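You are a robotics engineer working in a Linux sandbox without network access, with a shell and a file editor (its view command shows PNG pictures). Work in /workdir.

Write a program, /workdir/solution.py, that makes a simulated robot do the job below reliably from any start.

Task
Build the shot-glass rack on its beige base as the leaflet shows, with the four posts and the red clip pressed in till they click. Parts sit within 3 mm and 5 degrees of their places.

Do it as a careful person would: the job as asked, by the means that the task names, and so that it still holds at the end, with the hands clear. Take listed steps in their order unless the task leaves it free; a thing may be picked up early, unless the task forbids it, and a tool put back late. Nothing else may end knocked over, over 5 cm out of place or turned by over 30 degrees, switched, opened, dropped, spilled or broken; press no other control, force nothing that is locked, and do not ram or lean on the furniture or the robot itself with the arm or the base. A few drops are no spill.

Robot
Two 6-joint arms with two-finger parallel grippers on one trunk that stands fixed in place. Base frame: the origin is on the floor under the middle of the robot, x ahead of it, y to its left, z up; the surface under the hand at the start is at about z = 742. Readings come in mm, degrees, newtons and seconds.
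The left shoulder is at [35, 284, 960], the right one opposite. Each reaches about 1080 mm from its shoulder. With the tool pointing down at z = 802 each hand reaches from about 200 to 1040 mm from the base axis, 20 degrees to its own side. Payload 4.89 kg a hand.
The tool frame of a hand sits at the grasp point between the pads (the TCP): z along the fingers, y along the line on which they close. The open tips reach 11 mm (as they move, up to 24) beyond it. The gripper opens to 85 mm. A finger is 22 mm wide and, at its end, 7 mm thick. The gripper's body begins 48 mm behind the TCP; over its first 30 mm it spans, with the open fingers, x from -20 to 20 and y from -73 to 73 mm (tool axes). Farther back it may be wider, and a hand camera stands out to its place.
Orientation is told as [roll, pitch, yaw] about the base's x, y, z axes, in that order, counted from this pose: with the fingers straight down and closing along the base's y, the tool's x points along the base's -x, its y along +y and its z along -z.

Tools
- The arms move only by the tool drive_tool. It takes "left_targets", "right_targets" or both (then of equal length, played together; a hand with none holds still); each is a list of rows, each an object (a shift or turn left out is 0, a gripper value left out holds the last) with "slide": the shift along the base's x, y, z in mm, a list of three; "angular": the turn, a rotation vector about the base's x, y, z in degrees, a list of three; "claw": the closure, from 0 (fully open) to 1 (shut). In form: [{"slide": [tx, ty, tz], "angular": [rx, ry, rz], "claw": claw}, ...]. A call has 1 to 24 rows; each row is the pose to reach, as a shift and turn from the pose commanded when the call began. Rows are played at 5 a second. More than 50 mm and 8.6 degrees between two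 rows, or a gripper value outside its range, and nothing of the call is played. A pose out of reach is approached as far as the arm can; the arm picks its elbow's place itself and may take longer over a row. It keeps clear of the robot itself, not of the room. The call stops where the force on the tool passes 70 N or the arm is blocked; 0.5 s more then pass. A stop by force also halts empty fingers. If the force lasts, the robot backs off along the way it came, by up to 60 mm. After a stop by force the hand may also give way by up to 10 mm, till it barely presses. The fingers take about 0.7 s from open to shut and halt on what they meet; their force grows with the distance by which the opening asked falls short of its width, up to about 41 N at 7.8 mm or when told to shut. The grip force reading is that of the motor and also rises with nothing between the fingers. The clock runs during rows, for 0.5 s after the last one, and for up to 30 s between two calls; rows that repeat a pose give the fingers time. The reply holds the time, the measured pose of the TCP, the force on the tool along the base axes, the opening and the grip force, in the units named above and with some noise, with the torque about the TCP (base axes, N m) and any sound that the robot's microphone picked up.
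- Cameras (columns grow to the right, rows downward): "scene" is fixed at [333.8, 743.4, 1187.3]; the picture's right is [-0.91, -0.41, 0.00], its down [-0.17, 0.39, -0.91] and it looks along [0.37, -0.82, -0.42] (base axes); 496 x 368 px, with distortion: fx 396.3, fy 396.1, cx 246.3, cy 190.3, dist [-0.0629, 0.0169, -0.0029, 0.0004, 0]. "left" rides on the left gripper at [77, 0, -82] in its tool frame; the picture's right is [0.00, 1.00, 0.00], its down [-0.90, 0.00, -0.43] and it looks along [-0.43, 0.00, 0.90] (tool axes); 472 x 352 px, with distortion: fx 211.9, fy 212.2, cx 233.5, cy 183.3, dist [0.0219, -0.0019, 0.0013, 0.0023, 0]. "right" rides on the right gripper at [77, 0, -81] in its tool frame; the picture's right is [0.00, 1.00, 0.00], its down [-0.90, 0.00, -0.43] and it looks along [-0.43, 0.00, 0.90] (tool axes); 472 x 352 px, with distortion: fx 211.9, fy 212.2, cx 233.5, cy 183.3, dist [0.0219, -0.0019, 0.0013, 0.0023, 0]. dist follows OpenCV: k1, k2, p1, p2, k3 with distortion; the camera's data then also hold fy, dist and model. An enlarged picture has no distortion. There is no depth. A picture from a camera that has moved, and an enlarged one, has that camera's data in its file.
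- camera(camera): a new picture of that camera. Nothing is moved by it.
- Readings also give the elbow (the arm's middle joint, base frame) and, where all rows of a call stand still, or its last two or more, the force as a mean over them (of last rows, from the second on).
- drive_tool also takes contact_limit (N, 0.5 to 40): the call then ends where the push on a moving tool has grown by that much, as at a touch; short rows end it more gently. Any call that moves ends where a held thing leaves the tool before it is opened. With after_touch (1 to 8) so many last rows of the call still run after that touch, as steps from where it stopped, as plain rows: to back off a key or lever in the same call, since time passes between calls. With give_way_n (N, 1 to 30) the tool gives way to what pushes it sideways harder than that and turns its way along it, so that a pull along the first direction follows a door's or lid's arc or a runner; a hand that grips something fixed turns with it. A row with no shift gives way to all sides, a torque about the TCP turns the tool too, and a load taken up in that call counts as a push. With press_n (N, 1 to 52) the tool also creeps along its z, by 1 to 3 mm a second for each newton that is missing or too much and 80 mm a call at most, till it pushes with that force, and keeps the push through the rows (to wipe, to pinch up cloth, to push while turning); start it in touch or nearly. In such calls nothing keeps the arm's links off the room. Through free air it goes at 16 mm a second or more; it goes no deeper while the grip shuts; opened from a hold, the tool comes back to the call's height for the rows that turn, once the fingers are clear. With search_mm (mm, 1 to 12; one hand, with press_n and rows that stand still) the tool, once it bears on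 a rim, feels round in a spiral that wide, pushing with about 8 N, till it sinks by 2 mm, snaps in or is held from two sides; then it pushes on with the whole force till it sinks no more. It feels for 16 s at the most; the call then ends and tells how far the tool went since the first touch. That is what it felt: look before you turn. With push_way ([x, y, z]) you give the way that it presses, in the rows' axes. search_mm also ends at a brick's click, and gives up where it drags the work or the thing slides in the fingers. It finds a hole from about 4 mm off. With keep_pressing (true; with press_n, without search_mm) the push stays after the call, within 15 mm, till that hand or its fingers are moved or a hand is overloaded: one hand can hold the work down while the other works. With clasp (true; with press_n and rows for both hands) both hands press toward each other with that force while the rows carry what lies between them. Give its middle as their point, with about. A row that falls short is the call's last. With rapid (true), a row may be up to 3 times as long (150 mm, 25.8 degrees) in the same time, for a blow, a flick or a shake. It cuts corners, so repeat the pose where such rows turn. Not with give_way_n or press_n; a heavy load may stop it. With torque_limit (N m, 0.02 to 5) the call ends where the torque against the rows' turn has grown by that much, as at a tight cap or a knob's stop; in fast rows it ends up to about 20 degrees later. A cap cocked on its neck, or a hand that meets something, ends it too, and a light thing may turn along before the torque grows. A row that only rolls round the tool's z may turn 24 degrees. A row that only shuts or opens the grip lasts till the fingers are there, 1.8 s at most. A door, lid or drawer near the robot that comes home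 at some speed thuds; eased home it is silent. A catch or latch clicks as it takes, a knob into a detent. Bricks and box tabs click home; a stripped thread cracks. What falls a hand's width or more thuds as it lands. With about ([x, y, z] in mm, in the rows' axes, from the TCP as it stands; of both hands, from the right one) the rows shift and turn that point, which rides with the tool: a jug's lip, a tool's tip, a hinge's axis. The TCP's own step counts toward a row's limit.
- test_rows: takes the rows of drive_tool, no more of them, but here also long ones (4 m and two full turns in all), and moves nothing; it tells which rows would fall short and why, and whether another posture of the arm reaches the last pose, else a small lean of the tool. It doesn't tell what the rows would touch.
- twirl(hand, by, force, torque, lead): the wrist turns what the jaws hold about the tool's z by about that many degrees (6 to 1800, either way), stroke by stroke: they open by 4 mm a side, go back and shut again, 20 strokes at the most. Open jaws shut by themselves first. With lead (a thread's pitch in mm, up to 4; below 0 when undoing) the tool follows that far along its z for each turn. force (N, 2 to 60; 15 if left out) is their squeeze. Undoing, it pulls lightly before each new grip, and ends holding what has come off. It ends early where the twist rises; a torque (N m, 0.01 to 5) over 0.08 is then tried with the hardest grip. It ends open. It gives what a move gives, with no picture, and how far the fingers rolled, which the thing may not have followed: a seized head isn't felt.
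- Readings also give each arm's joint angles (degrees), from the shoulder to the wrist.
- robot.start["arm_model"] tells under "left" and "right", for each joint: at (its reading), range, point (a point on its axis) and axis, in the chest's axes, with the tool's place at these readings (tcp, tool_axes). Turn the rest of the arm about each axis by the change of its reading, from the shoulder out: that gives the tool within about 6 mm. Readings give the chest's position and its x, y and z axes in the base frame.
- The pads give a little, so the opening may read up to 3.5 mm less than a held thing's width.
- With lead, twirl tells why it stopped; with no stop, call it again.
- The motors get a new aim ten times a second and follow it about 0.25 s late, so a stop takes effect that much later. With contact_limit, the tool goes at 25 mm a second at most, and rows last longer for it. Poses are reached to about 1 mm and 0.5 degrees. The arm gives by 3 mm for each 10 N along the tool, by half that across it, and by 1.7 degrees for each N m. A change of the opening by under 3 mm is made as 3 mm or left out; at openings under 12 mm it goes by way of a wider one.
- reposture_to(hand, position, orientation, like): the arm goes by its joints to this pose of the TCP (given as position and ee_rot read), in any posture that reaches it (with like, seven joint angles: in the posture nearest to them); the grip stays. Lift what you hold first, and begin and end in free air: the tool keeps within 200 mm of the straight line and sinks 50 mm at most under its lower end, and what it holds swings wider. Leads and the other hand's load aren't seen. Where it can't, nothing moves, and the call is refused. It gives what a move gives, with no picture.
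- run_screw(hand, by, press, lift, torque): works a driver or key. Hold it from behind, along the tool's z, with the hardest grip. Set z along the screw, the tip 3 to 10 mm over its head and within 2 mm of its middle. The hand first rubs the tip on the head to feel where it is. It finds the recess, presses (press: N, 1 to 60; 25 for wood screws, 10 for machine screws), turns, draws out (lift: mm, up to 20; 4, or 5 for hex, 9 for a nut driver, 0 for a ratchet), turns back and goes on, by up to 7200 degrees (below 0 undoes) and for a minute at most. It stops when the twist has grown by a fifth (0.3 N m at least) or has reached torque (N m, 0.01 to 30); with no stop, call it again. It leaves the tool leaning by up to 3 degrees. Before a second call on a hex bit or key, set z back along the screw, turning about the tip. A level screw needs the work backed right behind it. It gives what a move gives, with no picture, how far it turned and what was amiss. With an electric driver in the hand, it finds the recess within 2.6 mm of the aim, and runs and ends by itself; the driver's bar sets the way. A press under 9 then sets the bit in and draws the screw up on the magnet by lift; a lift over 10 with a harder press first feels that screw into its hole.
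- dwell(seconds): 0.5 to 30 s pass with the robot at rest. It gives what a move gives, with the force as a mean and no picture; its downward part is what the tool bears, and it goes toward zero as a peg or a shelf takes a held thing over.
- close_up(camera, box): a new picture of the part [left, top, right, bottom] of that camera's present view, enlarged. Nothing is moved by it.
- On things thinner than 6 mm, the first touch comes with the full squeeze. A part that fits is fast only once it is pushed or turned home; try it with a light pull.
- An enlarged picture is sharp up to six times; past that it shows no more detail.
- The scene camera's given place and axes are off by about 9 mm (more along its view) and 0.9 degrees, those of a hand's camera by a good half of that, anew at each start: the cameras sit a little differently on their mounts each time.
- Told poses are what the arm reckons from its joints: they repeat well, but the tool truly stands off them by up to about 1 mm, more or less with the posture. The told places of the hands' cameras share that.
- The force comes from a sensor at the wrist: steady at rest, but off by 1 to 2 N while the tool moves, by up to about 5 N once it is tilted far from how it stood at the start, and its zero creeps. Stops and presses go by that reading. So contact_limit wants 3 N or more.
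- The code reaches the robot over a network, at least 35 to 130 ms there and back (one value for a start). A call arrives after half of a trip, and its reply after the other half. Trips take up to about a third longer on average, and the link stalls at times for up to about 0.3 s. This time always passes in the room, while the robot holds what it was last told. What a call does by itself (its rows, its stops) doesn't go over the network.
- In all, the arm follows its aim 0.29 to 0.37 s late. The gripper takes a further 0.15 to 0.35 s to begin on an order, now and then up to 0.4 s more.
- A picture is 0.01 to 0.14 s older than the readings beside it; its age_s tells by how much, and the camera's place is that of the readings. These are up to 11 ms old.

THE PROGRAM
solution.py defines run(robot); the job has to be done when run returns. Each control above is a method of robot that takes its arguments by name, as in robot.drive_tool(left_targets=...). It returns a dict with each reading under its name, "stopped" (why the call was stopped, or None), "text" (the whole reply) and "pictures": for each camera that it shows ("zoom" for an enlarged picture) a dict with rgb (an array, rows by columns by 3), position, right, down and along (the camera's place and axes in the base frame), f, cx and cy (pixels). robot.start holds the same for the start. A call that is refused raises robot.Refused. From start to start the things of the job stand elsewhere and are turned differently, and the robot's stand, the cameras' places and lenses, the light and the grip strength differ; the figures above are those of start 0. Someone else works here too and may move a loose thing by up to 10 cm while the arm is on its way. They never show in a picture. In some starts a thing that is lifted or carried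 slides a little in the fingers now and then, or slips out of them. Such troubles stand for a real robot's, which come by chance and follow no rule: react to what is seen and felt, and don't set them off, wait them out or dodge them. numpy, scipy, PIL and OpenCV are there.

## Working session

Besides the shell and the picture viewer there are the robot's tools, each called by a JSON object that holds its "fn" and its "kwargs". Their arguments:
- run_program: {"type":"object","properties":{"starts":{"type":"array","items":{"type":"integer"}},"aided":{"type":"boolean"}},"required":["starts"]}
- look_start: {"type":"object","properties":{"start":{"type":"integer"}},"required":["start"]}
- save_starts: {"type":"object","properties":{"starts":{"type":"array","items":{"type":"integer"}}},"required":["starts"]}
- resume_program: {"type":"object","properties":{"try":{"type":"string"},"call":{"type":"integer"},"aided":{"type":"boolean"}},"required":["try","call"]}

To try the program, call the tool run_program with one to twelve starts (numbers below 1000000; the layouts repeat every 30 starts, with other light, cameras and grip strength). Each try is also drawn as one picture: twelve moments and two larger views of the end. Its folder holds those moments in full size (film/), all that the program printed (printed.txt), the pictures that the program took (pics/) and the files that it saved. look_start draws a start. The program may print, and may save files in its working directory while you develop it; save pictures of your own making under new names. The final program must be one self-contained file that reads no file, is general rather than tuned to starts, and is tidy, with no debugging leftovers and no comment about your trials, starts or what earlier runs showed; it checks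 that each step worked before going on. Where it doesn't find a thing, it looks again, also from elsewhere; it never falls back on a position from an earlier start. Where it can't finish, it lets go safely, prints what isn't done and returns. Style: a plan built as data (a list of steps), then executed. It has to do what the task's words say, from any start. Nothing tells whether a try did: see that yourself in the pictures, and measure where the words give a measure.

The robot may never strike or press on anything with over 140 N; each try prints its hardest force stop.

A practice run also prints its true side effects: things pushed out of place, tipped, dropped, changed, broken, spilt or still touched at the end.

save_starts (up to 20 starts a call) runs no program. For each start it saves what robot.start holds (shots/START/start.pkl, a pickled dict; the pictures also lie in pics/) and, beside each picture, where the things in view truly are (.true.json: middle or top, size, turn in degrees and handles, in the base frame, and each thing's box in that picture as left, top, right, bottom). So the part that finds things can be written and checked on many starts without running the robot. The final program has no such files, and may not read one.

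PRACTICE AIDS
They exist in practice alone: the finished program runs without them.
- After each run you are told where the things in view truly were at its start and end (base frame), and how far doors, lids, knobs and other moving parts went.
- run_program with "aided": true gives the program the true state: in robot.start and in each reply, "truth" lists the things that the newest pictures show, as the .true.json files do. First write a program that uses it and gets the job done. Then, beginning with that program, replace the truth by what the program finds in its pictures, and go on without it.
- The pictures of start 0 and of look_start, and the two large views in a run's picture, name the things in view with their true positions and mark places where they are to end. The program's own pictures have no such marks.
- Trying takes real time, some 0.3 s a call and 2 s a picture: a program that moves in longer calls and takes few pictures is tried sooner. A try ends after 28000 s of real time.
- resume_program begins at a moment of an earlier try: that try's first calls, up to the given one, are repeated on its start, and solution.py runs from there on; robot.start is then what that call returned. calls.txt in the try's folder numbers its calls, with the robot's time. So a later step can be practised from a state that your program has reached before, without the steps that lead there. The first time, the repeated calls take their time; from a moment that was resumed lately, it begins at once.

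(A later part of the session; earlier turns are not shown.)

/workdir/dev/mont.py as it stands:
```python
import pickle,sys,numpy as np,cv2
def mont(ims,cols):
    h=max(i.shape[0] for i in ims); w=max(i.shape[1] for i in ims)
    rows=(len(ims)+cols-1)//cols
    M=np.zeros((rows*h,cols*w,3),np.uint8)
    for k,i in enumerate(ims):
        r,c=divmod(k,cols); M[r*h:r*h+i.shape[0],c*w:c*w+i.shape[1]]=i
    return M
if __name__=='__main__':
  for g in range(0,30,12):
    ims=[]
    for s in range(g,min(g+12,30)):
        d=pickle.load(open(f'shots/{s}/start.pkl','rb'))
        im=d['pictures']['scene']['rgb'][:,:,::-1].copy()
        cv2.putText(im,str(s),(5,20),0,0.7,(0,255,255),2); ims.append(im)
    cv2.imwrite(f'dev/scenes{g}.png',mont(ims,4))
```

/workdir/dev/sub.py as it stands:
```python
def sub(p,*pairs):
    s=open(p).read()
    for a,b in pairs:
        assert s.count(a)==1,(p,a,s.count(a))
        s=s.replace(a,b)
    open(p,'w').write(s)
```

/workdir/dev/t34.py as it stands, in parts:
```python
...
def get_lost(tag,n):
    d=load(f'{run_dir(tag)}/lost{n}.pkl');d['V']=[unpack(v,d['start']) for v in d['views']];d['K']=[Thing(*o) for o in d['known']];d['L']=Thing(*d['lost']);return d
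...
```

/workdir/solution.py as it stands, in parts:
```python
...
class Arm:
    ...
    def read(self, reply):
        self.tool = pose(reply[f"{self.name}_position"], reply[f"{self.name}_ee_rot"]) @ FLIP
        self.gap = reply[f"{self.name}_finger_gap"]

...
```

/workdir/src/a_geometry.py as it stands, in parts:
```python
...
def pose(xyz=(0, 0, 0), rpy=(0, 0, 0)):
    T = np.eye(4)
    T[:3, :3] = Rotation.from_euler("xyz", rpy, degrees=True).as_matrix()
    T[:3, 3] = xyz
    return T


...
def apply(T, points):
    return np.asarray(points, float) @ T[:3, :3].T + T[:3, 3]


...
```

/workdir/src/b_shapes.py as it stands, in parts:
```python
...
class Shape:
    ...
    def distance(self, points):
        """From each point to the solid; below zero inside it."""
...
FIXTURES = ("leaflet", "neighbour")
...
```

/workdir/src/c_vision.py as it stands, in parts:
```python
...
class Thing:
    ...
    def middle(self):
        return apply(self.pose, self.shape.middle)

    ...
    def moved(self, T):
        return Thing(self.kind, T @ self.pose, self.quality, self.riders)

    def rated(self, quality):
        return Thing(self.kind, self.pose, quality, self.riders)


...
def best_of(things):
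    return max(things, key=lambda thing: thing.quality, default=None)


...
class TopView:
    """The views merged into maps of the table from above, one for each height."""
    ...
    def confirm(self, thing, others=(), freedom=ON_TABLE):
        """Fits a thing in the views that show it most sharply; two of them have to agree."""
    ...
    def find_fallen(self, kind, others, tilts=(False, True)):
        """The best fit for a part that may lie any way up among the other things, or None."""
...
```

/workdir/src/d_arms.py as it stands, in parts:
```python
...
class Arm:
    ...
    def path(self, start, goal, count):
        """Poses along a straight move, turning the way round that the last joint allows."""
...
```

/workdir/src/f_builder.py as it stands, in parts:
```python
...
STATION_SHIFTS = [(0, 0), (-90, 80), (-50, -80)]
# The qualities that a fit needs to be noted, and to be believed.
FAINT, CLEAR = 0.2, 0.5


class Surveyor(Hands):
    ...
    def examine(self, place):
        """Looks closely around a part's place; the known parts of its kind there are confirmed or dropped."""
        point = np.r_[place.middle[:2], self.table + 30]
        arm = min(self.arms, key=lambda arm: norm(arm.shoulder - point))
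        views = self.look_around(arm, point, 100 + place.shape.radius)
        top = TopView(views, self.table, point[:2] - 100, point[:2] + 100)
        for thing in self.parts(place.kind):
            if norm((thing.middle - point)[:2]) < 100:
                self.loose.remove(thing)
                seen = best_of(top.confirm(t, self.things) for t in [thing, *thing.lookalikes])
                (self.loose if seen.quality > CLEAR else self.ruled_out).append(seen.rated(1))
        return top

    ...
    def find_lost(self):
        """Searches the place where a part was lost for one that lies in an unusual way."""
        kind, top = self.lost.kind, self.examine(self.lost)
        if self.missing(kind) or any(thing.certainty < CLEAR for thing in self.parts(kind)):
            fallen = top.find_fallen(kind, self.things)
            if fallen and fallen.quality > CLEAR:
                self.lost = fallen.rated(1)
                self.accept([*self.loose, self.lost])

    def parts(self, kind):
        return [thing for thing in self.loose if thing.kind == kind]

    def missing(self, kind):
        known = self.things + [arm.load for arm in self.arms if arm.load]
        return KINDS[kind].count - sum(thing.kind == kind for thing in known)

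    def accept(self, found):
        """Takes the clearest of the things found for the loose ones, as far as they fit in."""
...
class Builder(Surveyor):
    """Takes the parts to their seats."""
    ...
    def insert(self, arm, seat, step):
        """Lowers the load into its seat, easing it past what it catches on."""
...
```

```bash
cd /workdir && cat dev/debug.py dev/drops.py dev/t35.py dev/build.sh dev/t33.py
```

```text
# ================= DEBUG (dev only)
import pickle, sys, traceback, time, os
np.set_printoptions(precision=1, suppress=True, linewidth=200)
_log = open('log.txt', 'w'); _S = dict(t=0, n=0, pics=[], depth=0, truth={}, calls=0)
def _f(x): return '%.2f' % x if isinstance(x, (float, np.floating)) else str(x)
def note(*a): _log.write('%5.0f #%d ' % (_S['t'], _S['calls']) + ' '.join(map(_f, a)) + '\n'); _log.flush()
def _draw(view, things, others=(), sc=1.5):
    im = cv2.resize(np.clip(255*(view.image.clip(0)/255)**.8, 0, 255).astype(np.uint8)[:, :, ::-1], None, fx=sc, fy=sc, interpolation=cv2.INTER_CUBIC)
    for t in things:
        m = Edges([view], t, others, 2.5)
        if not m.enough: continue
        for p, s in zip(view.project(m.points)[0], m.nearest(0)[1]):
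            cv2.circle(im, tuple(np.round(((p+.5)*sc-.5)*16).astype(int)), 16, (0, int(255*s), int(255*(1-s))), -1, cv2.LINE_AA, 4)
    return im
def _pack(view): return dict(pic=view.pic, hand=view.arm.name, gap=view.gap0, err=view.arm.mount_error, shift=view.shift, other=view.other0)
_fit = fit; _search = search
def fit(thing, views, freedom=ON_TABLE, others=(), axes=np.eye(3)):
    return _rec(_fit(thing, views, freedom, others, axes), thing, views, freedom, others, axes)
def search(thing, views, freedom, others, axes, *a):
    return _rec(_search(thing, views, freedom, others, axes, *a), thing, views, freedom, others, axes)
def _rec(r, thing, views, freedom, others, axes):
    names = [f.name for f in traceback.extract_stack()][:-2] + ['']
    if not {'confirm', 'calibrate', 'sight_base', 'search', 'find_fallen'} & set(names):
        _S['n'] += 1; os.makedirs('fits', exist_ok=True)
        d = np.r_[(r.middle - thing.middle) @ axes, difference(r.pose, thing.pose)[3:] @ axes]
        note('  fit%03d' % _S['n'], names[-2], thing.kind, 'q', r.quality, d)
        if thing.kind != 'base' or r.quality < .5:
            im = np.hstack([cv2.resize(_draw(v, [r], others), (708, 528)) for v in views[:2]]); cv2.putText(im, '%s %.2f' % (names[-2], r.quality), (60, 16), 0, .6, (0, 255, 255))
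            cv2.imwrite('fits/%03d.jpg' % _S['n'], im)
            pickle.dump(dict(views=[_pack(v) for v in views], kind=thing.kind, pose=thing.pose, out=r.pose, freedom=freedom, axes=axes,
                         others=[(t.kind, t.pose) for t in others], who=names[-2], riders=[(t.kind, t.pose) for t in thing.riders]), open('fits/%03d.pkl' % _S['n'], 'wb'))
    return r
_vi = View.__init__
def _view_init(self, picture, arm, other):
    _vi(self, picture, arm, other); self.pic = picture; self.gap0 = arm.gap; self.other0 = (other.gap, other.tool)
View.__init__ = _view_init
_scan = Builder.scan
def _scan2(self):
    _S['truth'] = {}; views = _scan(self); _S['views'] = views; return views
Builder.scan = _scan2
_la = Builder.look_around
def _la2(self, arm, point, span):
    if self.rack: _S['truth'] = {}
    _S['point'] = point; _S['around'] = _la(self, arm, point, span); return _S['around']
Builder.look_around = _la2
_pr = Planner.route
def _route(self, thing, *a):
    r = _pr(self, thing, *a)
    if not r or r.cost > 4:
        sl = lambda h: np.degrees(np.arccos(np.clip(-(h.part @ h.tool)[2, 2], -1, 1)))
        note('  route', *[m[:3, 3] for m in a], thing.kind, thing.middle, thing.quality, r and '%.1f %s%.0f w%d open%d %s %s%.0f' % (r.cost, r.pick.arm.name, sl(r.pick), r.pick.grasp.width, r.pick.opening, '>' * len(r.passings), r.place.arm.name, sl(r.place)))
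    return r
Planner.route = _route
class _Robot:
    def __init__(s, r): s.r = r; s.start = r.start; s.Refused = r.Refused
    def __getattr__(s, k):
        def call(**a):
            r = getattr(s.r, k)(**a); _S['calls'] += 1; _S['t'] = r.get('t', _S['t'])
            for t in r.get('truth') or []: _S['truth'][t['name'], tuple(t['centre'])] = t
            if k == 'drive_tool':
                extra = [l for l in r['text'].split('\n') if not l.startswith(('t:', 'left_', 'right_', 'chest', 'left joints', 'right joints'))]
                opts = {n: v for n, v in a.items() if 'targets' not in n and n != 'push_way'}
                h = 'left' if 'left_targets' in a else 'right'; rows = a[h + '_targets']
                if extra or opts or 'claw' in rows[0] and rows[0]['claw'] == 1:
                    note('   ', h[0].upper(), opts, 'claw' in rows[0] and rows[0]['claw'] or '', 'gap', r[h + '_finger_gap'], 'F', r[h + '_force'], 'z', r[h + '_position'][2], ' | '.join(extra).replace('the force on the tool changed by as much as was asked; the commanded pose now lies on the row\'s line, as far along as the tool got', 'touch'))
            return r
        return call
def _wrap(name):
    f = getattr(Builder, name)
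    def g(self, *a, **k):
        note(name, *[getattr(x, 'kind', None) or getattr(x, 'name', None) or '' for x in a], *([a[0].cost, a[0].tool[:3, 3], a[0].stroke, a[0].on_top] if name == 'nudge' else []))
        try: r = f(self, *a, **k)
        except Trouble as e: raise
        if name == 'find_lost':
            note('lost', self.lost.kind, self.lost in self.loose, self.lost.middle, self.lost.quality, self.lost.pose[2, :3], [(t['centre'], t.get('tilt'), t['yaw']) for t in _S['truth'].values() if t['name'].endswith(self.lost.kind) and norm(np.array(t['centre']) - self.lost.middle) < 150])
            _S['fl'] = _S.get('fl', -1) + 1
            pickle.dump(dict(views=[_pack(v) for v in _S['around']], truth=list(_S['truth'].values()), start=_S['start'], table=self.table, point=_S['point'], lost=(self.lost.kind, self.lost.pose), known=[(t.kind, t.pose) for t in self.things if t is not self.lost]), open('lost%d.pkl' % _S['fl'], 'wb'))
        if name == 'survey':
            note('base', self.rack.pose[:3, 3], self.rack.quality, ' '.join('%s%s %.0f (%.0f %.0f);' % (t.kind[0], t.kind.split()[-1][:3], 100 * t.quality, *t.middle[:2]) for t in sorted(self.loose, key=lambda t: t.kind)))
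            _S['sv'] = _S.get('sv', -1) + 1
            pickle.dump(dict(views=[_pack(v) for v in _S['views']], truth=list(_S['truth'].values()), start=_S['start'], seated=[(t.kind, t.pose) for t in self.rack.riders], known=[(t.kind, t.pose) for t in self.things]), open('scan%d.pkl' % _S['sv'], 'wb'))
        return r
    setattr(Builder, name, g)
for _n in ('survey', 'pick', 'hand_over', 'place', 'nudge', 'put_down', 'find_lost', 'examine'): _wrap(_n)
_run = run
def run(robot):
    _S['start'] = dict(robot.start); t0 = time.time()
    try: _run(_Robot(robot))
    except Exception: note(traceback.format_exc()); print(traceback.format_exc()[-600:])
    note('end; real', time.time() - t0, 'cpu', time.process_time())


# ================= practice only: the hand opens in mid-air, to exercise the recovery
_play = Hands.play; _carry = Builder.carry_out
def _carry2(self, step):
    if 'rng' not in _S:
        _S['rng'] = np.random.default_rng(int(abs(sum(self.robot.start['left_position'])) * 10) + DROP_SEED)
        _S['drops'] = set(_S['rng'].choice(DROP_STEPS, DROP_COUNT, replace=False)); note('DROPS', sorted(map(int, _S['drops'])))
    _S['fuse'] = _S['rng'].uniform(45, 170) if len(self.rack.riders if self.rack else ()) in _S['drops'] else np.inf
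    return _carry(self, step)
Builder.carry_out = _carry2
def _play2(self, paths, claw=None, **options):
    arm = next((a for a in paths if a.load), None)
    if arm and claw is None and _S['fuse'] < np.inf and options.get('contact_limit', 12) == 12 and 'press_n' not in options:
        path = paths[arm]; way = np.cumsum([norm((b - a)[:3, 3]) for a, b in zip([arm.tool, *path], path)])
        k = int(np.searchsorted(way, _S['fuse'])); _S['fuse'] -= way[-1]
        if k < len(path):
            _S['fuse'] = np.inf
            rows = [difference(T, arm.tool).tolist() for T in (path + path[-1:] * 4)[:min(24, k + 4)]]
            self.robot.drive_tool(**{arm.name + '_targets': [dict(slide=s[:3], angular=s[3:], claw=1 if j < k else 1 - (arm.gap + 14) / 85) for j, s in enumerate(rows)]})
            r = self.robot.drive_tool(**{arm.name + '_targets': [dict(claw=1 - (arm.gap + 14) / 85)] * 2}); arm.read(r)
            note('FORCED DROP', arm.load.kind, arm.name, arm.tool[:3, 3], 'rack', self.rack.middle)
            return _play(self, {arm: [arm.tool] * 2}, claw=1.0)
    return _play(self, paths, claw, **options)
Hands.play = _play2
DROP_SEED, DROP_STEPS, DROP_COUNT = 1, range(16), 5
# offline examine + find_fallen on saved lost*.pkl
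from lib import *
from t34 import get_lost
from multiprocessing import Pool
def one(f):
    tag=f.split('/')[-2];n=int(f.split('lost')[-1][:-4]);d=get_lost(tag,n);kind=d['L'].kind;p=d['point']
    if not kind.endswith(sys.argv[2]): return
    top=TopView(d['V'],d['table'],p[:2]-100,p[:2]+100);t0=time.time()
    tr=[t for t in d['truth'] if t['name'].endswith(kind)]
    def err(x):
        t=min(tr,key=lambda t:norm(x.middle-t['centre']),default=None)
        return '?' if not t else 'e%.0f t%.0f/%d'%(norm(x.middle-t['centre']),np.degrees(np.arccos(x.pose[2,2])),t['tilt'])
    K=list(d['K']);out=[]
    for x in list(K):
        if x.kind==kind and norm((x.middle-p)[:2])<100 and x.middle[2]<800:
            K.remove(x);s=best_of(top.confirm(t,K) for t in [x,*x.lookalikes]);out.append('%.2f(%s)'%(s.quality,err(s)))
            if s.quality>CLEAR: K.append(s)
    near=[t for t in tr if norm(np.array(t['centre'][:2])-p[:2])<100 and not any(x.kind==kind and norm(x.middle-t['centre'])<4 for x in K)]
    F=top.find_fallen(kind,K)
    return f'{tag[1:3]}_{tag[9:]}:{n} {kind[:6]} known {" ".join(out)} | unfound {[t["tilt"] for t in near]} | fallen '+('%.2f %s'%(F.quality,err(F)) if F else '-')+' %.0fs'%(time.time()-t0)
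if __name__=='__main__':
    with Pool(2,maxtasksperchild=3) as p:
        for r in p.imap(one,sorted(sum((glob.glob(f'/workdir/runs/{g}.pkl') for g in sys.argv[1].split(',')),[]))):
            if r: print(r,flush=True)
#!/bin/bash
# build.sh [extra files...]  -> solution.py
cd /workdir; cat src/[a-y]_*.py "$@" > solution.py
from lib import *
def builder(tag,n):
    d=get_scan(tag,n);b=Builder(types.SimpleNamespace(start=d['start']))
    k=len(d['seated']);b.rack=d['K'][0];b.rack.riders=tuple(Thing(*o) for o in d['seated']);b.loose=d['K'][1+k:]
    b.table=load(f'{run_dir(tag)}/scan0.pkl')['known'][0][1][2,3]
    return b,PLAN[k],d
if __name__=='__main__':
    b,step,d=builder(sys.argv[1],int(sys.argv[2]))
    seat=Thing(step.kind,b.rack.pose@step.seat);P=Planner(b.arms,seat,b.rack,b.loose,b.table,[])
    print('places',[(a.name,g.width,round(r.cost,1)) for (a,g),r in P.places.items()])
    for t in b.parts(step.kind):
        print(t.middle,t.pose[2,:3],'low',apply(t.pose,t.shape.skin)[:,2].min()-b.table)
        obs=[o for o in P.obstacles if o is not t]
        for h in holds(b.arms,t,True)[:400]:
            tool=h.part@h.tool
            if h.cost<2.2: print('  ',h.arm.name,h.grasp.width,h.opening,'%.1f strain %.1f tight %.1f tipz %.1f'%(h.cost,strain(h.arm,tool),tightness(h,obs,b.table),apply(tool,gripper_shape(h.opening).skin)[:,2].min()-b.table),(lambda r:r and round(r.cost,1))(P.onward(h.arm,h.grasp)))
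```

```bash
cd /workdir && cat dev/lib.py dev/t34.py && ls runs/*/lost*.pkl | wc -l && dev/build.sh && cat > dev/t36.py <<'E'
# offline: examine qualities of the known parts on saved lost*.pkl
from lib import *
from t34 import get_lost
from multiprocessing import Pool
def one(f):
    tag=f.split('/')[-2];n=int(f.split('lost')[-1][:-4]);d=get_lost(tag,n);kind=d['L'].kind;p=d['point']
    top=TopView(d['V'],d['table'],p[:2]-100,p[:2]+100)
    tr=[t for t in d['truth'] if t['name'].endswith(kind)]
    def err(x):
        t=min(tr,key=lambda t:norm(x.middle-t['centre']),default=None)
        return '?' if not t else 'e%.0f t%.0f/%d'%(norm(x.middle-t['centre']),np.degrees(np.arccos(x.pose[2,2])),t['tilt'])
    K=list(d['K']);out=[]
    for x in K:
        if x.kind==kind and norm((x.middle-p)[:2])<100 and x.middle[2]<800:
            s=best_of(top.confirm(t,[k for k in K if k is not x]) for t in [x,*x.lookalikes]);out.append('%.2f(%s)'%(s.quality,err(s)))
    return out and f'{tag[1:3]}_{tag[9:]}:{n} {kind[:7]} {" ".join(out)}'
if __name__=='__main__':
    with Pool(2,maxtasksperchild=6) as p:
        for r in p.imap(one,sorted(glob.glob('/workdir/runs/01[67]*/lost*.pkl'))):
            if r: print(r,flush=True)
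E
cd dev && timeout 550 python t36.py
```

```text
import os; os.environ['OMP_NUM_THREADS']=os.environ['OPENBLAS_NUM_THREADS']='1'
import sys,pickle,time,types,glob; sys.path.insert(0,'/workdir/dev')
for f in sorted(glob.glob('/workdir/src/[a-y]_*.py')): exec(compile(open(f).read(),f,'exec'))
from mont import mont
np.set_printoptions(precision=2,suppress=True,linewidth=160)
def load(f): return pickle.load(open(f,'rb'))
def fake_arm(start,hand,gap=85):
    a=types.SimpleNamespace(gap=gap,name=hand,mount_error=np.eye(4));p=start['pictures'][hand]
    tool=pose(start[hand+'_position'],start[hand+'_ee_rot'])@turn(0,180)
    a.mount=inv(tool)@told_pose(p);a.white=white_of(p);return a
def draw(view,things,sc=1.5,others=(),win=.8):
    im=cv2.resize(np.clip(255*(view.image.clip(0)/255)**.8,0,255).astype(np.uint8)[:,:,::-1],None,fx=sc,fy=sc,interpolation=cv2.INTER_CUBIC)
    for t in things:
        m=Edges([view],t,others,2.5)
        if not m.enough: continue
        for p,s in zip(view.project(m.points)[0],m.nearest(0)[1]):
            cv2.circle(im,tuple(np.round(((p+.5)*sc-.5)*16).astype(int)),14,(0,int(255*s),int(255*(1-s))),-1,cv2.LINE_AA,4)
    return im
def yaw_of(T): return np.degrees(np.arctan2(T[1,0],T[0,0]))
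def unpack(v,start):
    a=fake_arm(start,v['hand'],v['gap']);a.mount_error=v['err']
    w=View(v['pic'],a,types.SimpleNamespace(gap=v['other'][0],tool=v['other'][1]));w.shift=v['shift'];return w
def run_dir(tag): return sorted(glob.glob(f'/workdir/runs/{tag}'))[-1]
def get_fit(tag,n):
    r=run_dir(tag);d=load(f'{r}/fits/{n:03d}.pkl');st=load(f'{r}/scan0.pkl')['start']
    d['V']=[unpack(v,st) for v in d['views']];d['O']=[Thing(*o) for o in d['others'] if o[0] in KINDS];d['T']=Thing(d['kind'],d['pose'],1,[Thing(*o) for o in d.get('riders',[])]);return d
def get_scan(tag,n):
    d=load(f'{run_dir(tag)}/scan{n}.pkl');d['V']=[unpack(v,d['start']) for v in d['views']];d['K']=[Thing(*o) for o in d['known'] if o[0] in KINDS];return d
def note(*a): pass
def grid(ims,cols=2,size=(708,528),out='/tmp/a.png'):
    ims=[cv2.resize(i,size) for i in ims];ims+=[ims[0]*0]*(-len(ims)%cols)
    cv2.imwrite(out,np.vstack([np.hstack(ims[k:k+cols]) for k in range(0,len(ims),cols)]))
from lib import *
def get_lost(tag,n):
    d=load(f'{run_dir(tag)}/lost{n}.pkl');d['V']=[unpack(v,d['start']) for v in d['views']];d['K']=[Thing(*o) for o in d['known']];d['L']=Thing(*d['lost']);return d
if __name__=='__main__':
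    ims=[]
    for a in sys.argv[1:]:
        tag,n=a.split(':');d=get_lost(tag,int(n))
        ims+=[draw(v,[d['L']]+[t for t in d['K'] if 'divider' in t.kind],1.5) for v in d['V']]
    grid(ims,3,(640,477))
214
16_10:0 long di 0.56(e2 t0/1) 0.66(e2 t0/0)
16_11:1 short d 0.86(e2 t89/90)
16_15:5 clip 0.48(?)
16_15:6 clip 0.56(?)
16_15:7 clip 0.47(?)
16_15:8 clip 0.48(?)
16_15:9 clip 0.53(?)
16_2:0 long di 0.83(e2 t0/0)
16_2:1 long di 0.83(e2 t0/1) 0.77(e1 t89/90)
16_2:2 long di 0.83(e2 t0/0) 0.72(e1 t89/90)
16_2:3 long di 0.77(e1 t0/0) 0.70(e1 t89/90)
16_2:4 long di 0.83(e2 t0/1) 0.78(e1 t89/90)
16_2:5 long di 0.83(e1 t0/0) 0.78(e1 t89/90)
16_2:6 long di 0.83(e2 t0/0) 0.77(e1 t89/90)
16_2:7 long di 0.77(e1 t0/0) 0.73(e1 t89/90)
16_2:8 long di 0.83(e2 t0/0)
16_28:2 clip 0.79(?)
16_28:3 post 0.93(e1 t90/90) 0.79(e1 t90/90)
16_28:4 post 0.93(e1 t90/90) 0.83(e1 t90/90)
16_29:1 short d 0.77(e2 t0/0) 0.81(e2 t0/0) 0.79(e1 t0/0)
16_29:2 short d 0.75(e2 t0/0) 0.80(e1 t0/0) 0.80(e1 t0/0)
16_29:6 post 0.77(e2 t90/90)
16_5:2 short d 0.41(e2 t55/51)
16_5:3 short d 0.82(e5 t0/0)
16_5:4 short d 0.41(e6 t0/0)
16_6:0 long di 0.64(e1 t0/0) 0.71(e1 t0/0)
16_6:4 post 0.73(e1 t74/74)
16_6:5 post 0.78(e1 t74/74)
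17_10:10 post 0.82(e1 t90/90)
17_10:11 post 0.91(e1 t90/90)
17_10:12 post 0.88(e1 t90/90)
17_10:13 long ra 0.75(e2 t0/0)
17_10:2 short d 0.83(e2 t0/0) 0.79(e1 t0/0)
17_10:4 short d 0.79(e2 t0/0) 0.83(e1 t0/0) 0.66(e2 t0/0)
17_10:5 short d 0.78(e1 t0/0) 0.82(e1 t0/0) 0.76(e2 t0/0)
17_10:7 post 0.87(e0 t0/0) 0.79(e1 t90/90)
17_10:9 post 0.90(e0 t0/0) 0.93(e2 t90/90)
17_11:0 long di 0.82(e2 t0/0)
17_11:3 post 0.88(e0 t0/0) 0.77(e2 t90/90)
17_14:0 long di 0.59(e18 t0/45)
17_14:1 long di 0.41(e18 t0/45)
17_14:12 long di 0.53(e9 t0/6)
17_14:13 long di 0.45(e19 t0/45)
17_14:2 long di 0.42(e18 t0/45)
17_14:3 long di 0.62(e18 t0/45)
17_14:4 long di 0.41(e18 t0/45)
17_14:5 long di 0.44(e17 t0/45)
17_14:7 long di 0.41(e18 t0/45)
17_14:8 long di 0.40(e18 t0/45)
17_15:0 long di 0.79(e1 t0/0) 0.83(e1 t0/0)
17_15:2 long di 0.54(e18 t0/45)
17_15:4 long di 0.67(e1 t45/45)
17_15:5 long di 0.83(e1 t0/0)
17_15:6 clip 0.83(?)
17_15:7 post 0.79(e2 t90/90) 0.89(e2 t90/90)
17_15:8 post 0.80(e2 t90/90)
17_15:9 long ra 0.75(e2 t0/0)
17_18:0 long di 0.82(e1 t0/0)
17_18:1 short d 0.79(e3 t0/0)
17_18:2 short d 0.77(e3 t0/5)
17_18:4 short d 0.77(e3 t0/5)
17_18:5 short d 0.68(e1 t0/0) 0.78(e1 t0/0) 0.72(e1 t0/180)
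17_18:6 short d 0.82(e1 t0/0) 0.60(e1 t0/0) 0.83(e1 t0/180)
17_18:7 short d 0.77(e2 t0/0) 0.59(e2 t0/0) 0.69(e1 t0/180)
17_2:0 long di 0.82(e1 t0/0) 0.83(e1 t0/0)
17_2:1 long di 0.82(e1 t0/0)
17_2:2 post 0.92(e2 t90/90)
17_2:3 long ra 0.73(e1 t0/0)
17_2:4 short r 0.87(e1 t0/0)
17_24:0 long di 0.82(e1 t0/0) 0.50(e10 t0/8)
17_24:10 short d 0.87(e3 t90/90)
17_24:12 short d 0.87(e3 t91/90)
17_24:14 short d 0.81(e2 t90/90)
17_24:16 short d 0.91(e2 t91/90)
17_24:2 short d 0.80(e1 t90/90)
17_24:3 short d 0.80(e1 t90/90)
17_24:4 short d 0.79(e1 t0/0) 0.75(e2 t0/0)
17_24:5 short d 0.87(e2 t90/90)
17_24:6 short d 0.58(e11 t83/90) 0.88(e2 t90/90)
17_6:0 short d 0.77(e1 t0/0) 0.81(e1 t0/0)
17_6:1 clip 0.83(?)
17_6:2 post 0.91(e1 t0/0) 0.93(e1 t90/90)
17_6:3 long ra 0.84(e1 t0/0)
17_6:4 short r 0.79(e1 t0/0)
17_6:5 short r 0.94(e1 t0/0)
```

```bash
cd /workdir && cat > /tmp/e.py <<'E'
import sys; sys.path.insert(0,'/workdir/dev')
from sub import sub
sub('/workdir/src/f_builder.py',
('''# The qualities that a fit needs to be noted, and to be believed.
FAINT, CLEAR = 0.2, 0.5
''','''# The qualities that a fit needs to be noted, to be believed, and to be beyond doubt.
FAINT, CLEAR, SURE = 0.2, 0.5, 0.65
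'''),
('.append(seen.rated(1))','.append(seen)'),
('''        if self.missing(kind) or any(thing.certainty < CLEAR for thing in self.parts(kind)):
            fallen = top.find_fallen(kind, self.things)
''','''        unsure = [thing for thing in self.parts(kind) if thing.quality < SURE]
        if unsure or self.missing(kind):
            fallen = top.find_fallen(kind, [thing for thing in self.things if thing not in unsure])
'''))
E
python /tmp/e.py && cat > dev/t37.py <<'E'
# offline: find_lost as the program does it, on saved lost*.pkl
from lib import *
from t34 import get_lost
from multiprocessing import Pool
def one(a):
    tag,n=a.split(':');d=get_lost(tag,int(n));kind=d['L'].kind;t0=time.time()
    b=Builder(types.SimpleNamespace(start=d['start']));b.table=d['table'];K=d['K']
    b.rack=K[0];seated=[t for t in K[1:] if t.kind not in FIXTURES and K[0].shape.distance(apply(inv(K[0].pose),[t.middle]))[0]<25 and t.kind!='base']
    b.rack.riders=tuple(t.moved(inv(K[0].pose)) for t in seated);b.loose=[t for t in K[1:] if t not in seated]
    p=d['point'];b.lost=d['L'].moved(pose((*(p-d['L'].middle)[:2],0)));b.look_around=lambda *a:d['V']
    tr=[t for t in d['truth'] if t['name'].endswith(kind)]
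    def err(x):
        t=min(tr,key=lambda t:norm(x.middle-t['centre']),default=None)
        return '%.2f'%x.quality+('?' if not t else '(e%.0f t%.0f/%d)'%(norm(x.middle-t['centre']),np.degrees(np.arccos(x.pose[2,2])),t['tilt']))+'*'*(x is b.lost)
    before=' '.join(map(err,b.parts(kind)));b.find_lost()
    return f'{a} {before} -> '+' '.join(map(err,b.parts(kind)))+' %.0fs'%(time.time()-t0)
if __name__=='__main__':
    with Pool(2,maxtasksperchild=2) as p:
        for r in p.imap(one,sys.argv[1:]): print(r,flush=True)
E
cd dev && timeout 570 python t37.py 017_start14:0 017_start14:3 017_start14:12 017_start15:2 017_start18:6 017_start24:0 017_start24:6 016_start10:0
```

```text
017_start14:0 1.00(e1 t0/0) 1.00(e1 t0/0) 1.00(e18 t0/45) -> 1.00(e1 t0/0) 1.00(e1 t0/0) 1.00(e1 t45/45)* 110s
017_start14:3 1.00(e1 t0/0) 1.00(e1 t0/0) 1.00(e18 t0/45) -> 1.00(e1 t0/0) 1.00(e1 t0/0) 1.00(e1 t45/45)* 17s
017_start14:12 1.00(e9 t0/6) -> 1.00(e1 t6/6)* 15s
017_start15:2 1.00(e3 t0/0) 1.00(e3 t0/0) 1.00(e18 t0/45) -> 1.00(e3 t0/0) 1.00(e3 t0/0) 1.00(e1 t45/45)* 17s
017_start18:6 1.00(e2 t0/0) 1.00(e2 t0/0) 1.00(e3 t0/5) 1.00(e1 t0/180) -> 1.00(e3 t0/5) 1.00(e5 t9/0)* 0.83(e1 t0/180) 0.82(e1 t0/0) 15s
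017_start24:0 1.00(e1 t0/0) 1.00(e1 t0/0) 1.00(e10 t0/8) -> 1.00(e1 t0/0) 1.00(e2 t6/8)* 0.82(e1 t0/0) 15s
017_start24:6 1.00(e1 t0/0) 1.00(e1 t0/0) 1.00(e11 t83/90) 1.00(e2 t90/90) -> 1.00(e1 t0/0) 1.00(e1 t0/0) 0.58(e11 t83/90) 0.88(e2 t90/90) 86s
016_start10:0 1.00(e1 t0/1) 1.00(e1 t0/0) -> 0.56(e2 t0/1) 0.66(e2 t0/0) 102s
```

```bash
cd /workdir && cat > /tmp/e.py <<'E'
import sys; sys.path.insert(0,'/workdir/dev')
from sub import sub
sub('/workdir/src/f_builder.py',
('''                self.lost = fallen.rated(1)
                self.accept([*self.loose, self.lost])
''','''                self.lost = fallen
                self.accept([*self.loose, fallen])
'''))
E
python /tmp/e.py && dev/build.sh dev/debug.py dev/drops.py && python -c "import ast;ast.parse(open('solution.py').read())"; cat dev/tr.sh dev/lg.sh
```

```text
#!/bin/bash
# tr.sh runtag : troubles per start
for d in /workdir/runs/$1_start*; do echo "== $(basename $d) $(tail -1 $d/log.txt)"; grep -E "FORCED|TROUBLE|left the tool|thud|Error|GAVE|swayed|clicked False" $d/log.txt | cut -c1-${2:-130} | head -${3:-9}; done
#!/bin/bash
# lg.sh run_start from to [width]
awk -v a=$2 -v b=$3 '{n=substr($2,2)+0; if(n>=a && n<=b) print}' /workdir/runs/$1/log.txt | grep -v "rack_views base q 0.[6-9]" | cut -c1-${4:-200}
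```

{"fn": "run_program", "kwargs": {"starts": [14,18,24,7,9,12,19,22], "aided": true}}

```text
start 14: the program ran to its end; ended at 1606 s after 780 calls; force stops 0; side effects: none; picture: runs/018_start14/film.png
truly, at the start (base frame, mm): glass rack base middle [551.0, 144.0, 762.0], turned -102.0 degrees; long divider middle [568.0, -71.0, 771.0], turned -1.0 degrees; long divider middle [567.0, -139.0, 771.0], turned -1.0 degrees; long divider middle [565.0, -241.0, 771.0], turned -1.0 degrees; short divider middle [568.0, -105.0, 771.0], turned -1.0 degrees; short divider middle [566.0, -173.0, 771.0], turned -1.0 degrees; short divider middle [566.0, -207.0, 771.0], turned -1.0 degrees; short divider middle [565.0, -275.0, 771.0], turned -1.0 degrees; long rail middle [615.0, 321.0, 749.0], turned 0.0 degrees; short rail middle [600.0, 373.0, 749.0], turned 3.0 degrees; long rail middle [542.0, 421.0, 749.0], turned -3.0 degrees; short rail middle [567.0, 484.0, 749.0], turned -6.0 degrees; corner post middle [799.0, 377.0, 750.0], turned 70.0 degrees; corner post middle [743.0, 200.0, 783.0], turned -90.0 degrees; corner post middle [753.0, 284.0, 751.0], turned -17.0 degrees; corner post middle [716.0, -155.0, 751.0], turned -79.0 degrees
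truly, at the end (base frame, mm): glass rack base middle [551.0, 143.0, 762.0], turned -102.0 degrees; long divider middle [511.0, 152.0, 772.0], turned -102.0 degrees; long divider middle [555.0, 143.0, 772.0], turned 78.0 degrees; long divider middle [598.0, 134.0, 772.0], turned 78.0 degrees; short divider middle [559.0, 164.0, 773.0], turned -12.0 degrees; short divider middle [550.0, 121.0, 773.0], turned -12.0 degrees; short divider middle [568.0, 207.0, 773.0], turned -12.0 degrees; short divider middle [541.0, 78.0, 773.0], turned -12.0 degrees; long rail middle [648.0, 123.0, 832.0], turned -102.0 degrees; short rail middle [531.0, 28.0, 831.0], turned -12.0 degrees; long rail middle [461.0, 162.0, 832.0], turned -102.0 degrees; short rail middle [578.0, 257.0, 831.0], turned -12.0 degrees; corner post middle [438.0, 47.0, 807.0], turned -12.0 degrees; corner post middle [485.0, 277.0, 807.0], turned 49.0 degrees; corner post middle [624.0, 9.0, 807.0], turned -46.0 degrees; corner post middle [671.0, 238.0, 807.0], turned -101.0 degrees

start 18: the program ran to its end; ended at 2864 s after 1335 calls; force stops 0; side effects: none; picture: runs/018_start18/film.png
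truly, at the start (base frame, mm): glass rack base middle [596.0, -65.0, 762.0], turned -93.0 degrees; long divider middle [609.0, -263.0, 771.0], turned -13.0 degrees; long divider middle [594.0, -329.0, 771.0], turned -13.0 degrees; long divider middle [571.0, -429.0, 771.0], turned -13.0 degrees; short divider middle [601.0, -296.0, 771.0], turned -13.0 degrees; short divider middle [586.0, -363.0, 771.0], turned -13.0 degrees; short divider middle [578.0, -396.0, 771.0], turned -13.0 degrees; short divider middle [563.0, -462.0, 771.0], turned -13.0 degrees; long rail middle [665.0, 121.0, 749.0], turned 0.0 degrees; short rail middle [690.0, 169.0, 749.0], turned 1.0 degrees; long rail middle [600.0, 218.0, 749.0], turned 0.0 degrees; short rail middle [611.0, 286.0, 749.0], turned -1.0 degrees; corner post middle [779.0, 82.0, 751.0], turned -6.0 degrees; corner post middle [809.0, 237.0, 751.0], turned 110.0 degrees; corner post middle [777.0, -343.0, 751.0], turned 115.0 degrees; corner post middle [763.0, -192.0, 751.0], turned 90.0 degrees
truly, at the end (base frame, mm): glass rack base middle [597.0, -65.0, 762.0], turned -93.0 degrees; long divider middle [556.0, -63.0, 772.0], turned 87.0 degrees; long divider middle [644.0, -67.0, 772.0], turned 87.0 degrees; long divider middle [600.0, -65.0, 772.0], turned 87.0 degrees; short divider middle [603.0, 1.0, 773.0], turned -3.0 degrees; short divider middle [596.0, -131.0, 773.0], turned -3.0 degrees; short divider middle [601.0, -43.0, 773.0], turned -3.0 degrees; short divider middle [599.0, -87.0, 773.0], turned -3.0 degrees; long rail middle [695.0, -70.0, 832.0], turned -93.0 degrees; short rail middle [606.0, 52.0, 831.0], turned -3.0 degrees; long rail middle [505.0, -60.0, 832.0], turned -93.0 degrees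; short rail middle [594.0, -182.0, 831.0], turned -3.0 degrees; corner post middle [689.0, -187.0, 807.0], turned 85.0 degrees; corner post middle [700.0, 47.0, 807.0], turned 116.0 degrees; corner post middle [499.0, -178.0, 807.0], turned -145.0 degrees; corner post middle [511.0, 56.0, 807.0], turned 28.0 degrees

start 24: the program ran to its end; ended at 2252 s after 1027 calls; force stops 0; side effects: none; picture: runs/018_start24/film.png
truly, at the start (base frame, mm): glass rack base middle [585.0, 159.0, 762.0], turned -89.0 degrees; long divider middle [642.0, -73.0, 771.0], turned 11.0 degrees; long divider middle [654.0, -140.0, 771.0], turned 11.0 degrees; long divider middle [673.0, -240.0, 771.0], turned 11.0 degrees; short divider middle [648.0, -106.0, 771.0], turned 11.0 degrees; short divider middle [661.0, -173.0, 771.0], turned 11.0 degrees; short divider middle [667.0, -206.0, 771.0], turned 11.0 degrees; short divider middle [680.0, -273.0, 771.0], turned 11.0 degrees; long rail middle [665.0, 330.0, 749.0], turned 1.0 degrees; short rail middle [655.0, 373.0, 749.0], turned 0.0 degrees; long rail middle [727.0, 426.0, 749.0], turned 174.0 degrees; short rail middle [655.0, 477.0, 749.0], turned 0.0 degrees; corner post middle [804.0, 285.0, 751.0], turned -19.0 degrees; corner post middle [782.0, 193.0, 783.0], turned -91.0 degrees; corner post middle [781.0, 143.0, 783.0], turned -91.0 degrees; corner post middle [826.0, 114.0, 751.0], turned 87.0 degrees
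truly, at the end (base frame, mm): glass rack base middle [588.0, 158.0, 762.0], turned -89.0 degrees; long divider middle [547.0, 157.0, 772.0], turned -89.0 degrees; long divider middle [635.0, 159.0, 772.0], turned 91.0 degrees; long divider middle [591.0, 158.0, 772.0], turned 91.0 degrees; short divider middle [592.0, 92.0, 773.0], turned 1.0 degrees; short divider middle [591.0, 180.0, 773.0], turned 1.0 degrees; short divider middle [590.0, 224.0, 773.0], turned 1.0 degrees; short divider middle [592.0, 136.0, 773.0], turned 1.0 degrees; long rail middle [687.0, 160.0, 832.0], turned -89.0 degrees; short rail middle [593.0, 40.0, 831.0], turned 1.0 degrees; long rail middle [497.0, 156.0, 832.0], turned 91.0 degrees; short rail middle [589.0, 275.0, 831.0], turned 1.0 degrees; corner post middle [498.0, 39.0, 807.0], turned 141.0 degrees; corner post middle [494.0, 273.0, 807.0], turned 61.0 degrees; corner post middle [684.0, 277.0, 807.0], turned 111.0 degrees; corner post middle [688.0, 43.0, 807.0], turned 151.0 degrees

start 7: the program ran to its end; ended at 1543 s after 803 calls; force stops 0; side effects: none; picture: runs/018_start7/film.png
truly, at the start (base frame, mm): glass rack base middle [574.0, 13.0, 762.0], turned -90.0 degrees; long divider middle [544.0, -185.0, 771.0], turned 10.0 degrees; long divider middle [556.0, -252.0, 771.0], turned 10.0 degrees; long divider middle [574.0, -353.0, 771.0], turned 10.0 degrees; short divider middle [550.0, -219.0, 771.0], turned 10.0 degrees; short divider middle [562.0, -286.0, 771.0], turned 10.0 degrees; short divider middle [568.0, -319.0, 771.0], turned 10.0 degrees; short divider middle [580.0, -386.0, 771.0], turned 10.0 degrees; long rail middle [615.0, 171.0, 749.0], turned 0.0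 degrees; short rail middle [580.0, 231.0, 749.0], turned 3.0 degrees; long rail middle [615.0, 275.0, 749.0], turned 0.0 degrees; short rail middle [503.0, 331.0, 749.0], turned 178.0 degrees; corner post middle [830.0, 260.0, 750.0], turned 23.0 degrees; corner post middle [750.0, -116.0, 751.0], turned -69.0 degrees; corner post middle [747.0, 7.0, 783.0], turned -82.0 degrees; corner post middle [741.0, -349.0, 751.0], turned 3.0 degrees
truly, at the end (base frame, mm): glass rack base middle [576.0, 16.0, 762.0], turned -89.0 degrees; long divider middle [623.0, 17.0, 772.0], turned 91.0 degrees; long divider middle [579.0, 16.0, 772.0], turned 91.0 degrees; long divider middle [535.0, 16.0, 772.0], turned 91.0 degrees; short divider middle [579.0, 38.0, 773.0], turned 1.0 degrees; short divider middle [580.0, -6.0, 773.0], turned 1.0 degrees; short divider middle [579.0, 82.0, 773.0], turned 1.0 degrees; short divider middle [580.0, -50.0, 773.0], turned 1.0 degrees; long rail middle [675.0, 17.0, 832.0], turned -89.0 degrees; short rail middle [578.0, 133.0, 831.0], turned 1.0 degrees; long rail middle [484.0, 15.0, 832.0], turned -90.0 degrees; short rail middle [581.0, -101.0, 831.0], turned -179.0 degrees; corner post middle [676.0, -100.0, 807.0], turned -97.0 degrees; corner post middle [483.0, 132.0, 807.0], turned 40.0 degrees; corner post middle [673.0, 134.0, 807.0], turned -59.0 degrees; corner post middle [486.0, -102.0, 807.0], turned -169.0 degrees

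start 9: the program ran to its end; ended at 2181 s after 1037 calls; force stops 0; side effects: none; picture: runs/018_start9/film.png
truly, at the start (base frame, mm): glass rack base middle [556.0, -10.0, 762.0], turned -96.0 degrees; long divider middle [502.0, -207.0, 771.0], turned 10.0 degrees; long divider middle [513.0, -274.0, 771.0], turned 10.0 degrees; long divider middle [530.0, -374.0, 771.0], turned 10.0 degrees; short divider middle [508.0, -240.0, 771.0], turned 10.0 degrees; short divider middle [519.0, -307.0, 771.0], turned 10.0 degrees; short divider middle [525.0, -341.0, 771.0], turned 10.0 degrees; short divider middle [536.0, -408.0, 771.0], turned 10.0 degrees; long rail middle [575.0, 172.0, 749.0], turned -5.0 degrees; short rail middle [600.0, 227.0, 749.0], turned 0.0 degrees; long rail middle [749.0, 267.0, 749.0], turned 1.0 degrees; short rail middle [675.0, 336.0, 749.0], turned -2.0 degrees; corner post middle [751.0, 185.0, 751.0], turned -172.0 degrees; corner post middle [680.0, -199.0, 751.0], turned -131.0 degrees; corner post middle [674.0, -300.0, 751.0], turned 115.0 degrees; corner post middle [743.0, -50.0, 783.0], turned -90.0 degrees
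truly, at the end (base frame, mm): glass rack base middle [557.0, -10.0, 762.0], turned -96.0 degrees; long divider middle [560.0, -11.0, 772.0], turned -96.0 degrees; long divider middle [604.0, -15.0, 772.0], turned 84.0 degrees; long divider middle [516.0, -6.0, 772.0], turned 84.0 degrees; short divider middle [562.0, 11.0, 773.0], turned -6.0 degrees; short divider middle [558.0, -33.0, 773.0], turned -6.0 degrees; short divider middle [567.0, 55.0, 773.0], turned -6.0 degrees; short divider middle [553.0, -76.0, 773.0], turned -6.0 degrees; long rail middle [655.0, -20.0, 832.0], turned -96.0 degrees; short rail middle [547.0, -126.0, 831.0], turned -6.0 degrees; long rail middle [465.0, 0.0, 832.0], turned -96.0 degrees; short rail middle [572.0, 106.0, 831.0], turned -6.0 degrees; corner post middle [453.0, -117.0, 807.0], turned -46.0 degrees; corner post middle [478.0, 116.0, 807.0], turned 25.0 degrees; corner post middle [642.0, -137.0, 807.0], turned 158.0 degrees; corner post middle [667.0, 96.0, 807.0], turned -95.0 degrees

start 12: the program ran to its end; ended at 1716 s after 700 calls; force stops 0; side effects: none; picture: runs/018_start12/film.png
truly, at the start (base frame, mm): glass rack base middle [551.0, 98.0, 762.0], turned -96.0 degrees; long divider middle [536.0, -111.0, 771.0], turned 16.0 degrees; long divider middle [555.0, -176.0, 771.0], turned 16.0 degrees; long divider middle [584.0, -274.0, 771.0], turned 16.0 degrees; short divider middle [546.0, -144.0, 771.0], turned 16.0 degrees; short divider middle [565.0, -209.0, 771.0], turned 16.0 degrees; short divider middle [574.0, -242.0, 771.0], turned 16.0 degrees; short divider middle [594.0, -307.0, 771.0], turned 16.0 degrees; long rail middle [606.0, 273.0, 749.0],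 turned -1.0 degrees; short rail middle [578.0, 327.0, 749.0], turned 0.0 degrees; long rail middle [609.0, 368.0, 749.0], turned 0.0 degrees; short rail middle [668.0, 439.0, 749.0], turned -178.0 degrees; corner post middle [789.0, 320.0, 751.0], turned -72.0 degrees; corner post middle [734.0, 159.0, 783.0], turned -87.0 degrees; corner post middle [736.0, 109.0, 783.0], turned -87.0 degrees; corner post middle [739.0, 60.0, 783.0], turned -87.0 degrees
truly, at the end (base frame, mm): glass rack base middle [551.0, 99.0, 762.0], turned -96.0 degrees; long divider middle [598.0, 94.0, 773.0], turned 84.0 degrees; long divider middle [554.0, 99.0, 773.0], turned 84.0 degrees; long divider middle [571.0, -272.0, 778.0], turned 17.0 degrees; short divider middle [549.0, -153.0, 771.0], turned 17.0 degrees; short divider middle [568.0, -220.0, 771.0], turned 17.0 degrees; short divider middle [578.0, -250.0, 772.0], turned 17.0 degrees; short divider middle [598.0, -316.0, 771.0], turned 17.0 degrees; long rail middle [606.0, 273.0, 749.0], turned -1.0 degrees; short rail middle [578.0, 327.0, 749.0], turned 0.0 degrees; long rail middle [609.0, 368.0, 749.0], turned 0.0 degrees; short rail middle [668.0, 439.0, 749.0], turned -178.0 degrees; corner post middle [789.0, 320.0, 751.0], turned -72.0 degrees; corner post middle [734.0, 159.0, 783.0], turned -87.0 degrees; corner post middle [736.0, 109.0, 783.0], turned -87.0 degrees; corner post middle [739.0, 60.0, 783.0], turned -87.0 degrees
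Stopped because the fingers met something on their way to the long divider. Not fitted: long divider, short divider, short divider, short divider, short divider, clip, post, post, post, post, long rail, long rail, short rail, short rail

start 19: the program ran to its end; ended at 968 s after 497 calls; force stops 0; side effects: none; picture: runs/018_start19/film.png
truly, at the start (base frame, mm): glass rack base middle [527.0, -28.0, 762.0], turned 1.0 degrees; long divider middle [516.0, -255.0, 771.0], turned 3.0 degrees; long divider middle [520.0, -323.0, 771.0], turned 3.0 degrees; long divider middle [525.0, -425.0, 771.0], turned 3.0 degrees; short divider middle [518.0, -289.0, 771.0], turned 3.0 degrees; short divider middle [521.0, -357.0, 771.0], turned 3.0 degrees; short divider middle [523.0, -391.0, 771.0], turned 3.0 degrees; short divider middle [527.0, -459.0, 771.0], turned 3.0 degrees; long rail middle [627.0, 118.0, 749.0], turned 2.0 degrees; short rail middle [559.0, 175.0, 749.0], turned -7.0 degrees; long rail middle [560.0, 229.0, 749.0], turned 0.0 degrees; short rail middle [660.0, 279.0, 749.0], turned -6.0 degrees; corner post middle [694.0, -120.0, 751.0], turned 52.0 degrees; corner post middle [736.0, -185.0, 751.0], turned 132.0 degrees; corner post middle [620.0, -181.0, 751.0], turned 178.0 degrees; corner post middle [528.0, -188.0, 751.0], turned -152.0 degrees
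truly, at the end (base frame, mm): glass rack base middle [527.0, -28.0, 762.0], turned 1.0 degrees; long divider middle [517.0, -220.0, 755.0], turned 3.0 degrees; long divider middle [527.0, -25.0, 773.0], turned 1.0 degrees; long divider middle [526.0, 18.0, 773.0], turned 1.0 degrees; short divider middle [518.0, -289.0, 771.0], turned 3.0 degrees; short divider middle [521.0, -357.0, 771.0], turned 3.0 degrees; short divider middle [523.0, -391.0, 771.0], turned 3.0 degrees; short divider middle [527.0, -459.0, 771.0], turned 3.0 degrees; long rail middle [627.0, 118.0, 749.0], turned 2.0 degrees; short rail middle [559.0, 175.0, 749.0], turned -7.0 degrees; long rail middle [560.0, 229.0, 749.0], turned 0.0 degrees; short rail middle [660.0, 279.0, 749.0], turned -6.0 degrees; corner post middle [694.0, -120.0, 751.0], turned 52.0 degrees; corner post middle [736.0, -185.0, 751.0], turned 132.0 degrees; corner post middle [621.0, -166.0, 752.0], turned 88.0 degrees; corner post middle [512.0, -161.0, 752.0], turned -69.0 degrees
Stopped because no long divider is found that the hands can take to its seat. Not fitted: long divider, short divider, short divider, short divider, short divider, clip, post, post, post, post, long rail, long rail, short rail, short rail

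start 22: the program ran to its end; ended at 3050 s after 1372 calls; force stops 0; side effects: none; picture: runs/018_start22/film.png
truly, at the start (base frame, mm): glass rack base middle [636.0, -83.0, 762.0], turned 174.0 degrees; long divider middle [657.0, -255.0, 771.0], turned 3.0 degrees; long divider middle [660.0, -323.0, 771.0], turned 3.0 degrees; long divider middle [665.0, -425.0, 771.0], turned 3.0 degrees; short divider middle [659.0, -289.0, 771.0], turned 3.0 degrees; short divider middle [662.0, -357.0, 771.0], turned 3.0 degrees; short divider middle [663.0, -391.0, 771.0], turned 3.0 degrees; short divider middle [666.0, -459.0, 771.0], turned 3.0 degrees; long rail middle [749.0, 126.0, 749.0], turned -1.0 degrees; short rail middle [610.0, 77.0, 749.0], turned -176.0 degrees; long rail middle [758.0, 237.0, 749.0], turned 0.0 degrees; short rail middle [720.0, 187.0, 749.0], turned 1.0 degrees; corner post middle [843.0, 50.0, 783.0], turned -90.0 degrees; corner post middle [816.0, 83.0, 751.0], turned -178.0 degrees; corner post middle [829.0, -280.0, 751.0], turned -20.0 degrees; corner post middle [932.0, -374.0, 750.0], turned 57.0 degrees
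truly, at the end (base frame, mm): glass rack base middle [634.0, -79.0, 762.0], turned 177.0 degrees; long divider middle [634.0, -81.0, 772.0], turned -3.0 degrees; long divider middle [632.0, -125.0, 772.0], turned -3.0 degrees; long divider middle [636.0, -38.0, 772.0], turned -3.0 degrees; short divider middle [568.0, -78.0, 773.0], turned 87.0 degrees; short divider middle [656.0, -82.0, 773.0], turned 87.0 degrees; short divider middle [700.0, -85.0, 773.0], turned 87.0 degrees; short divider middle [612.0, -80.0, 773.0], turned 87.0 degrees; long rail middle [639.0, 14.0, 832.0], turned -3.0 degrees; short rail middle [517.0, -75.0, 831.0], turned -93.0 degrees; long rail middle [629.0, -177.0, 832.0], turned -3.0 degrees; short rail middle [751.0, -88.0, 831.0], turned -93.0 degrees; corner post middle [746.0, -183.0, 807.0], turned 29.0 degrees; corner post middle [756.0, 7.0, 807.0], turned 117.0 degrees; corner post middle [522.0, 19.0, 807.0], turned 29.0 degrees; corner post middle [512.0, -170.0, 807.0], turned 92.0 degrees
```

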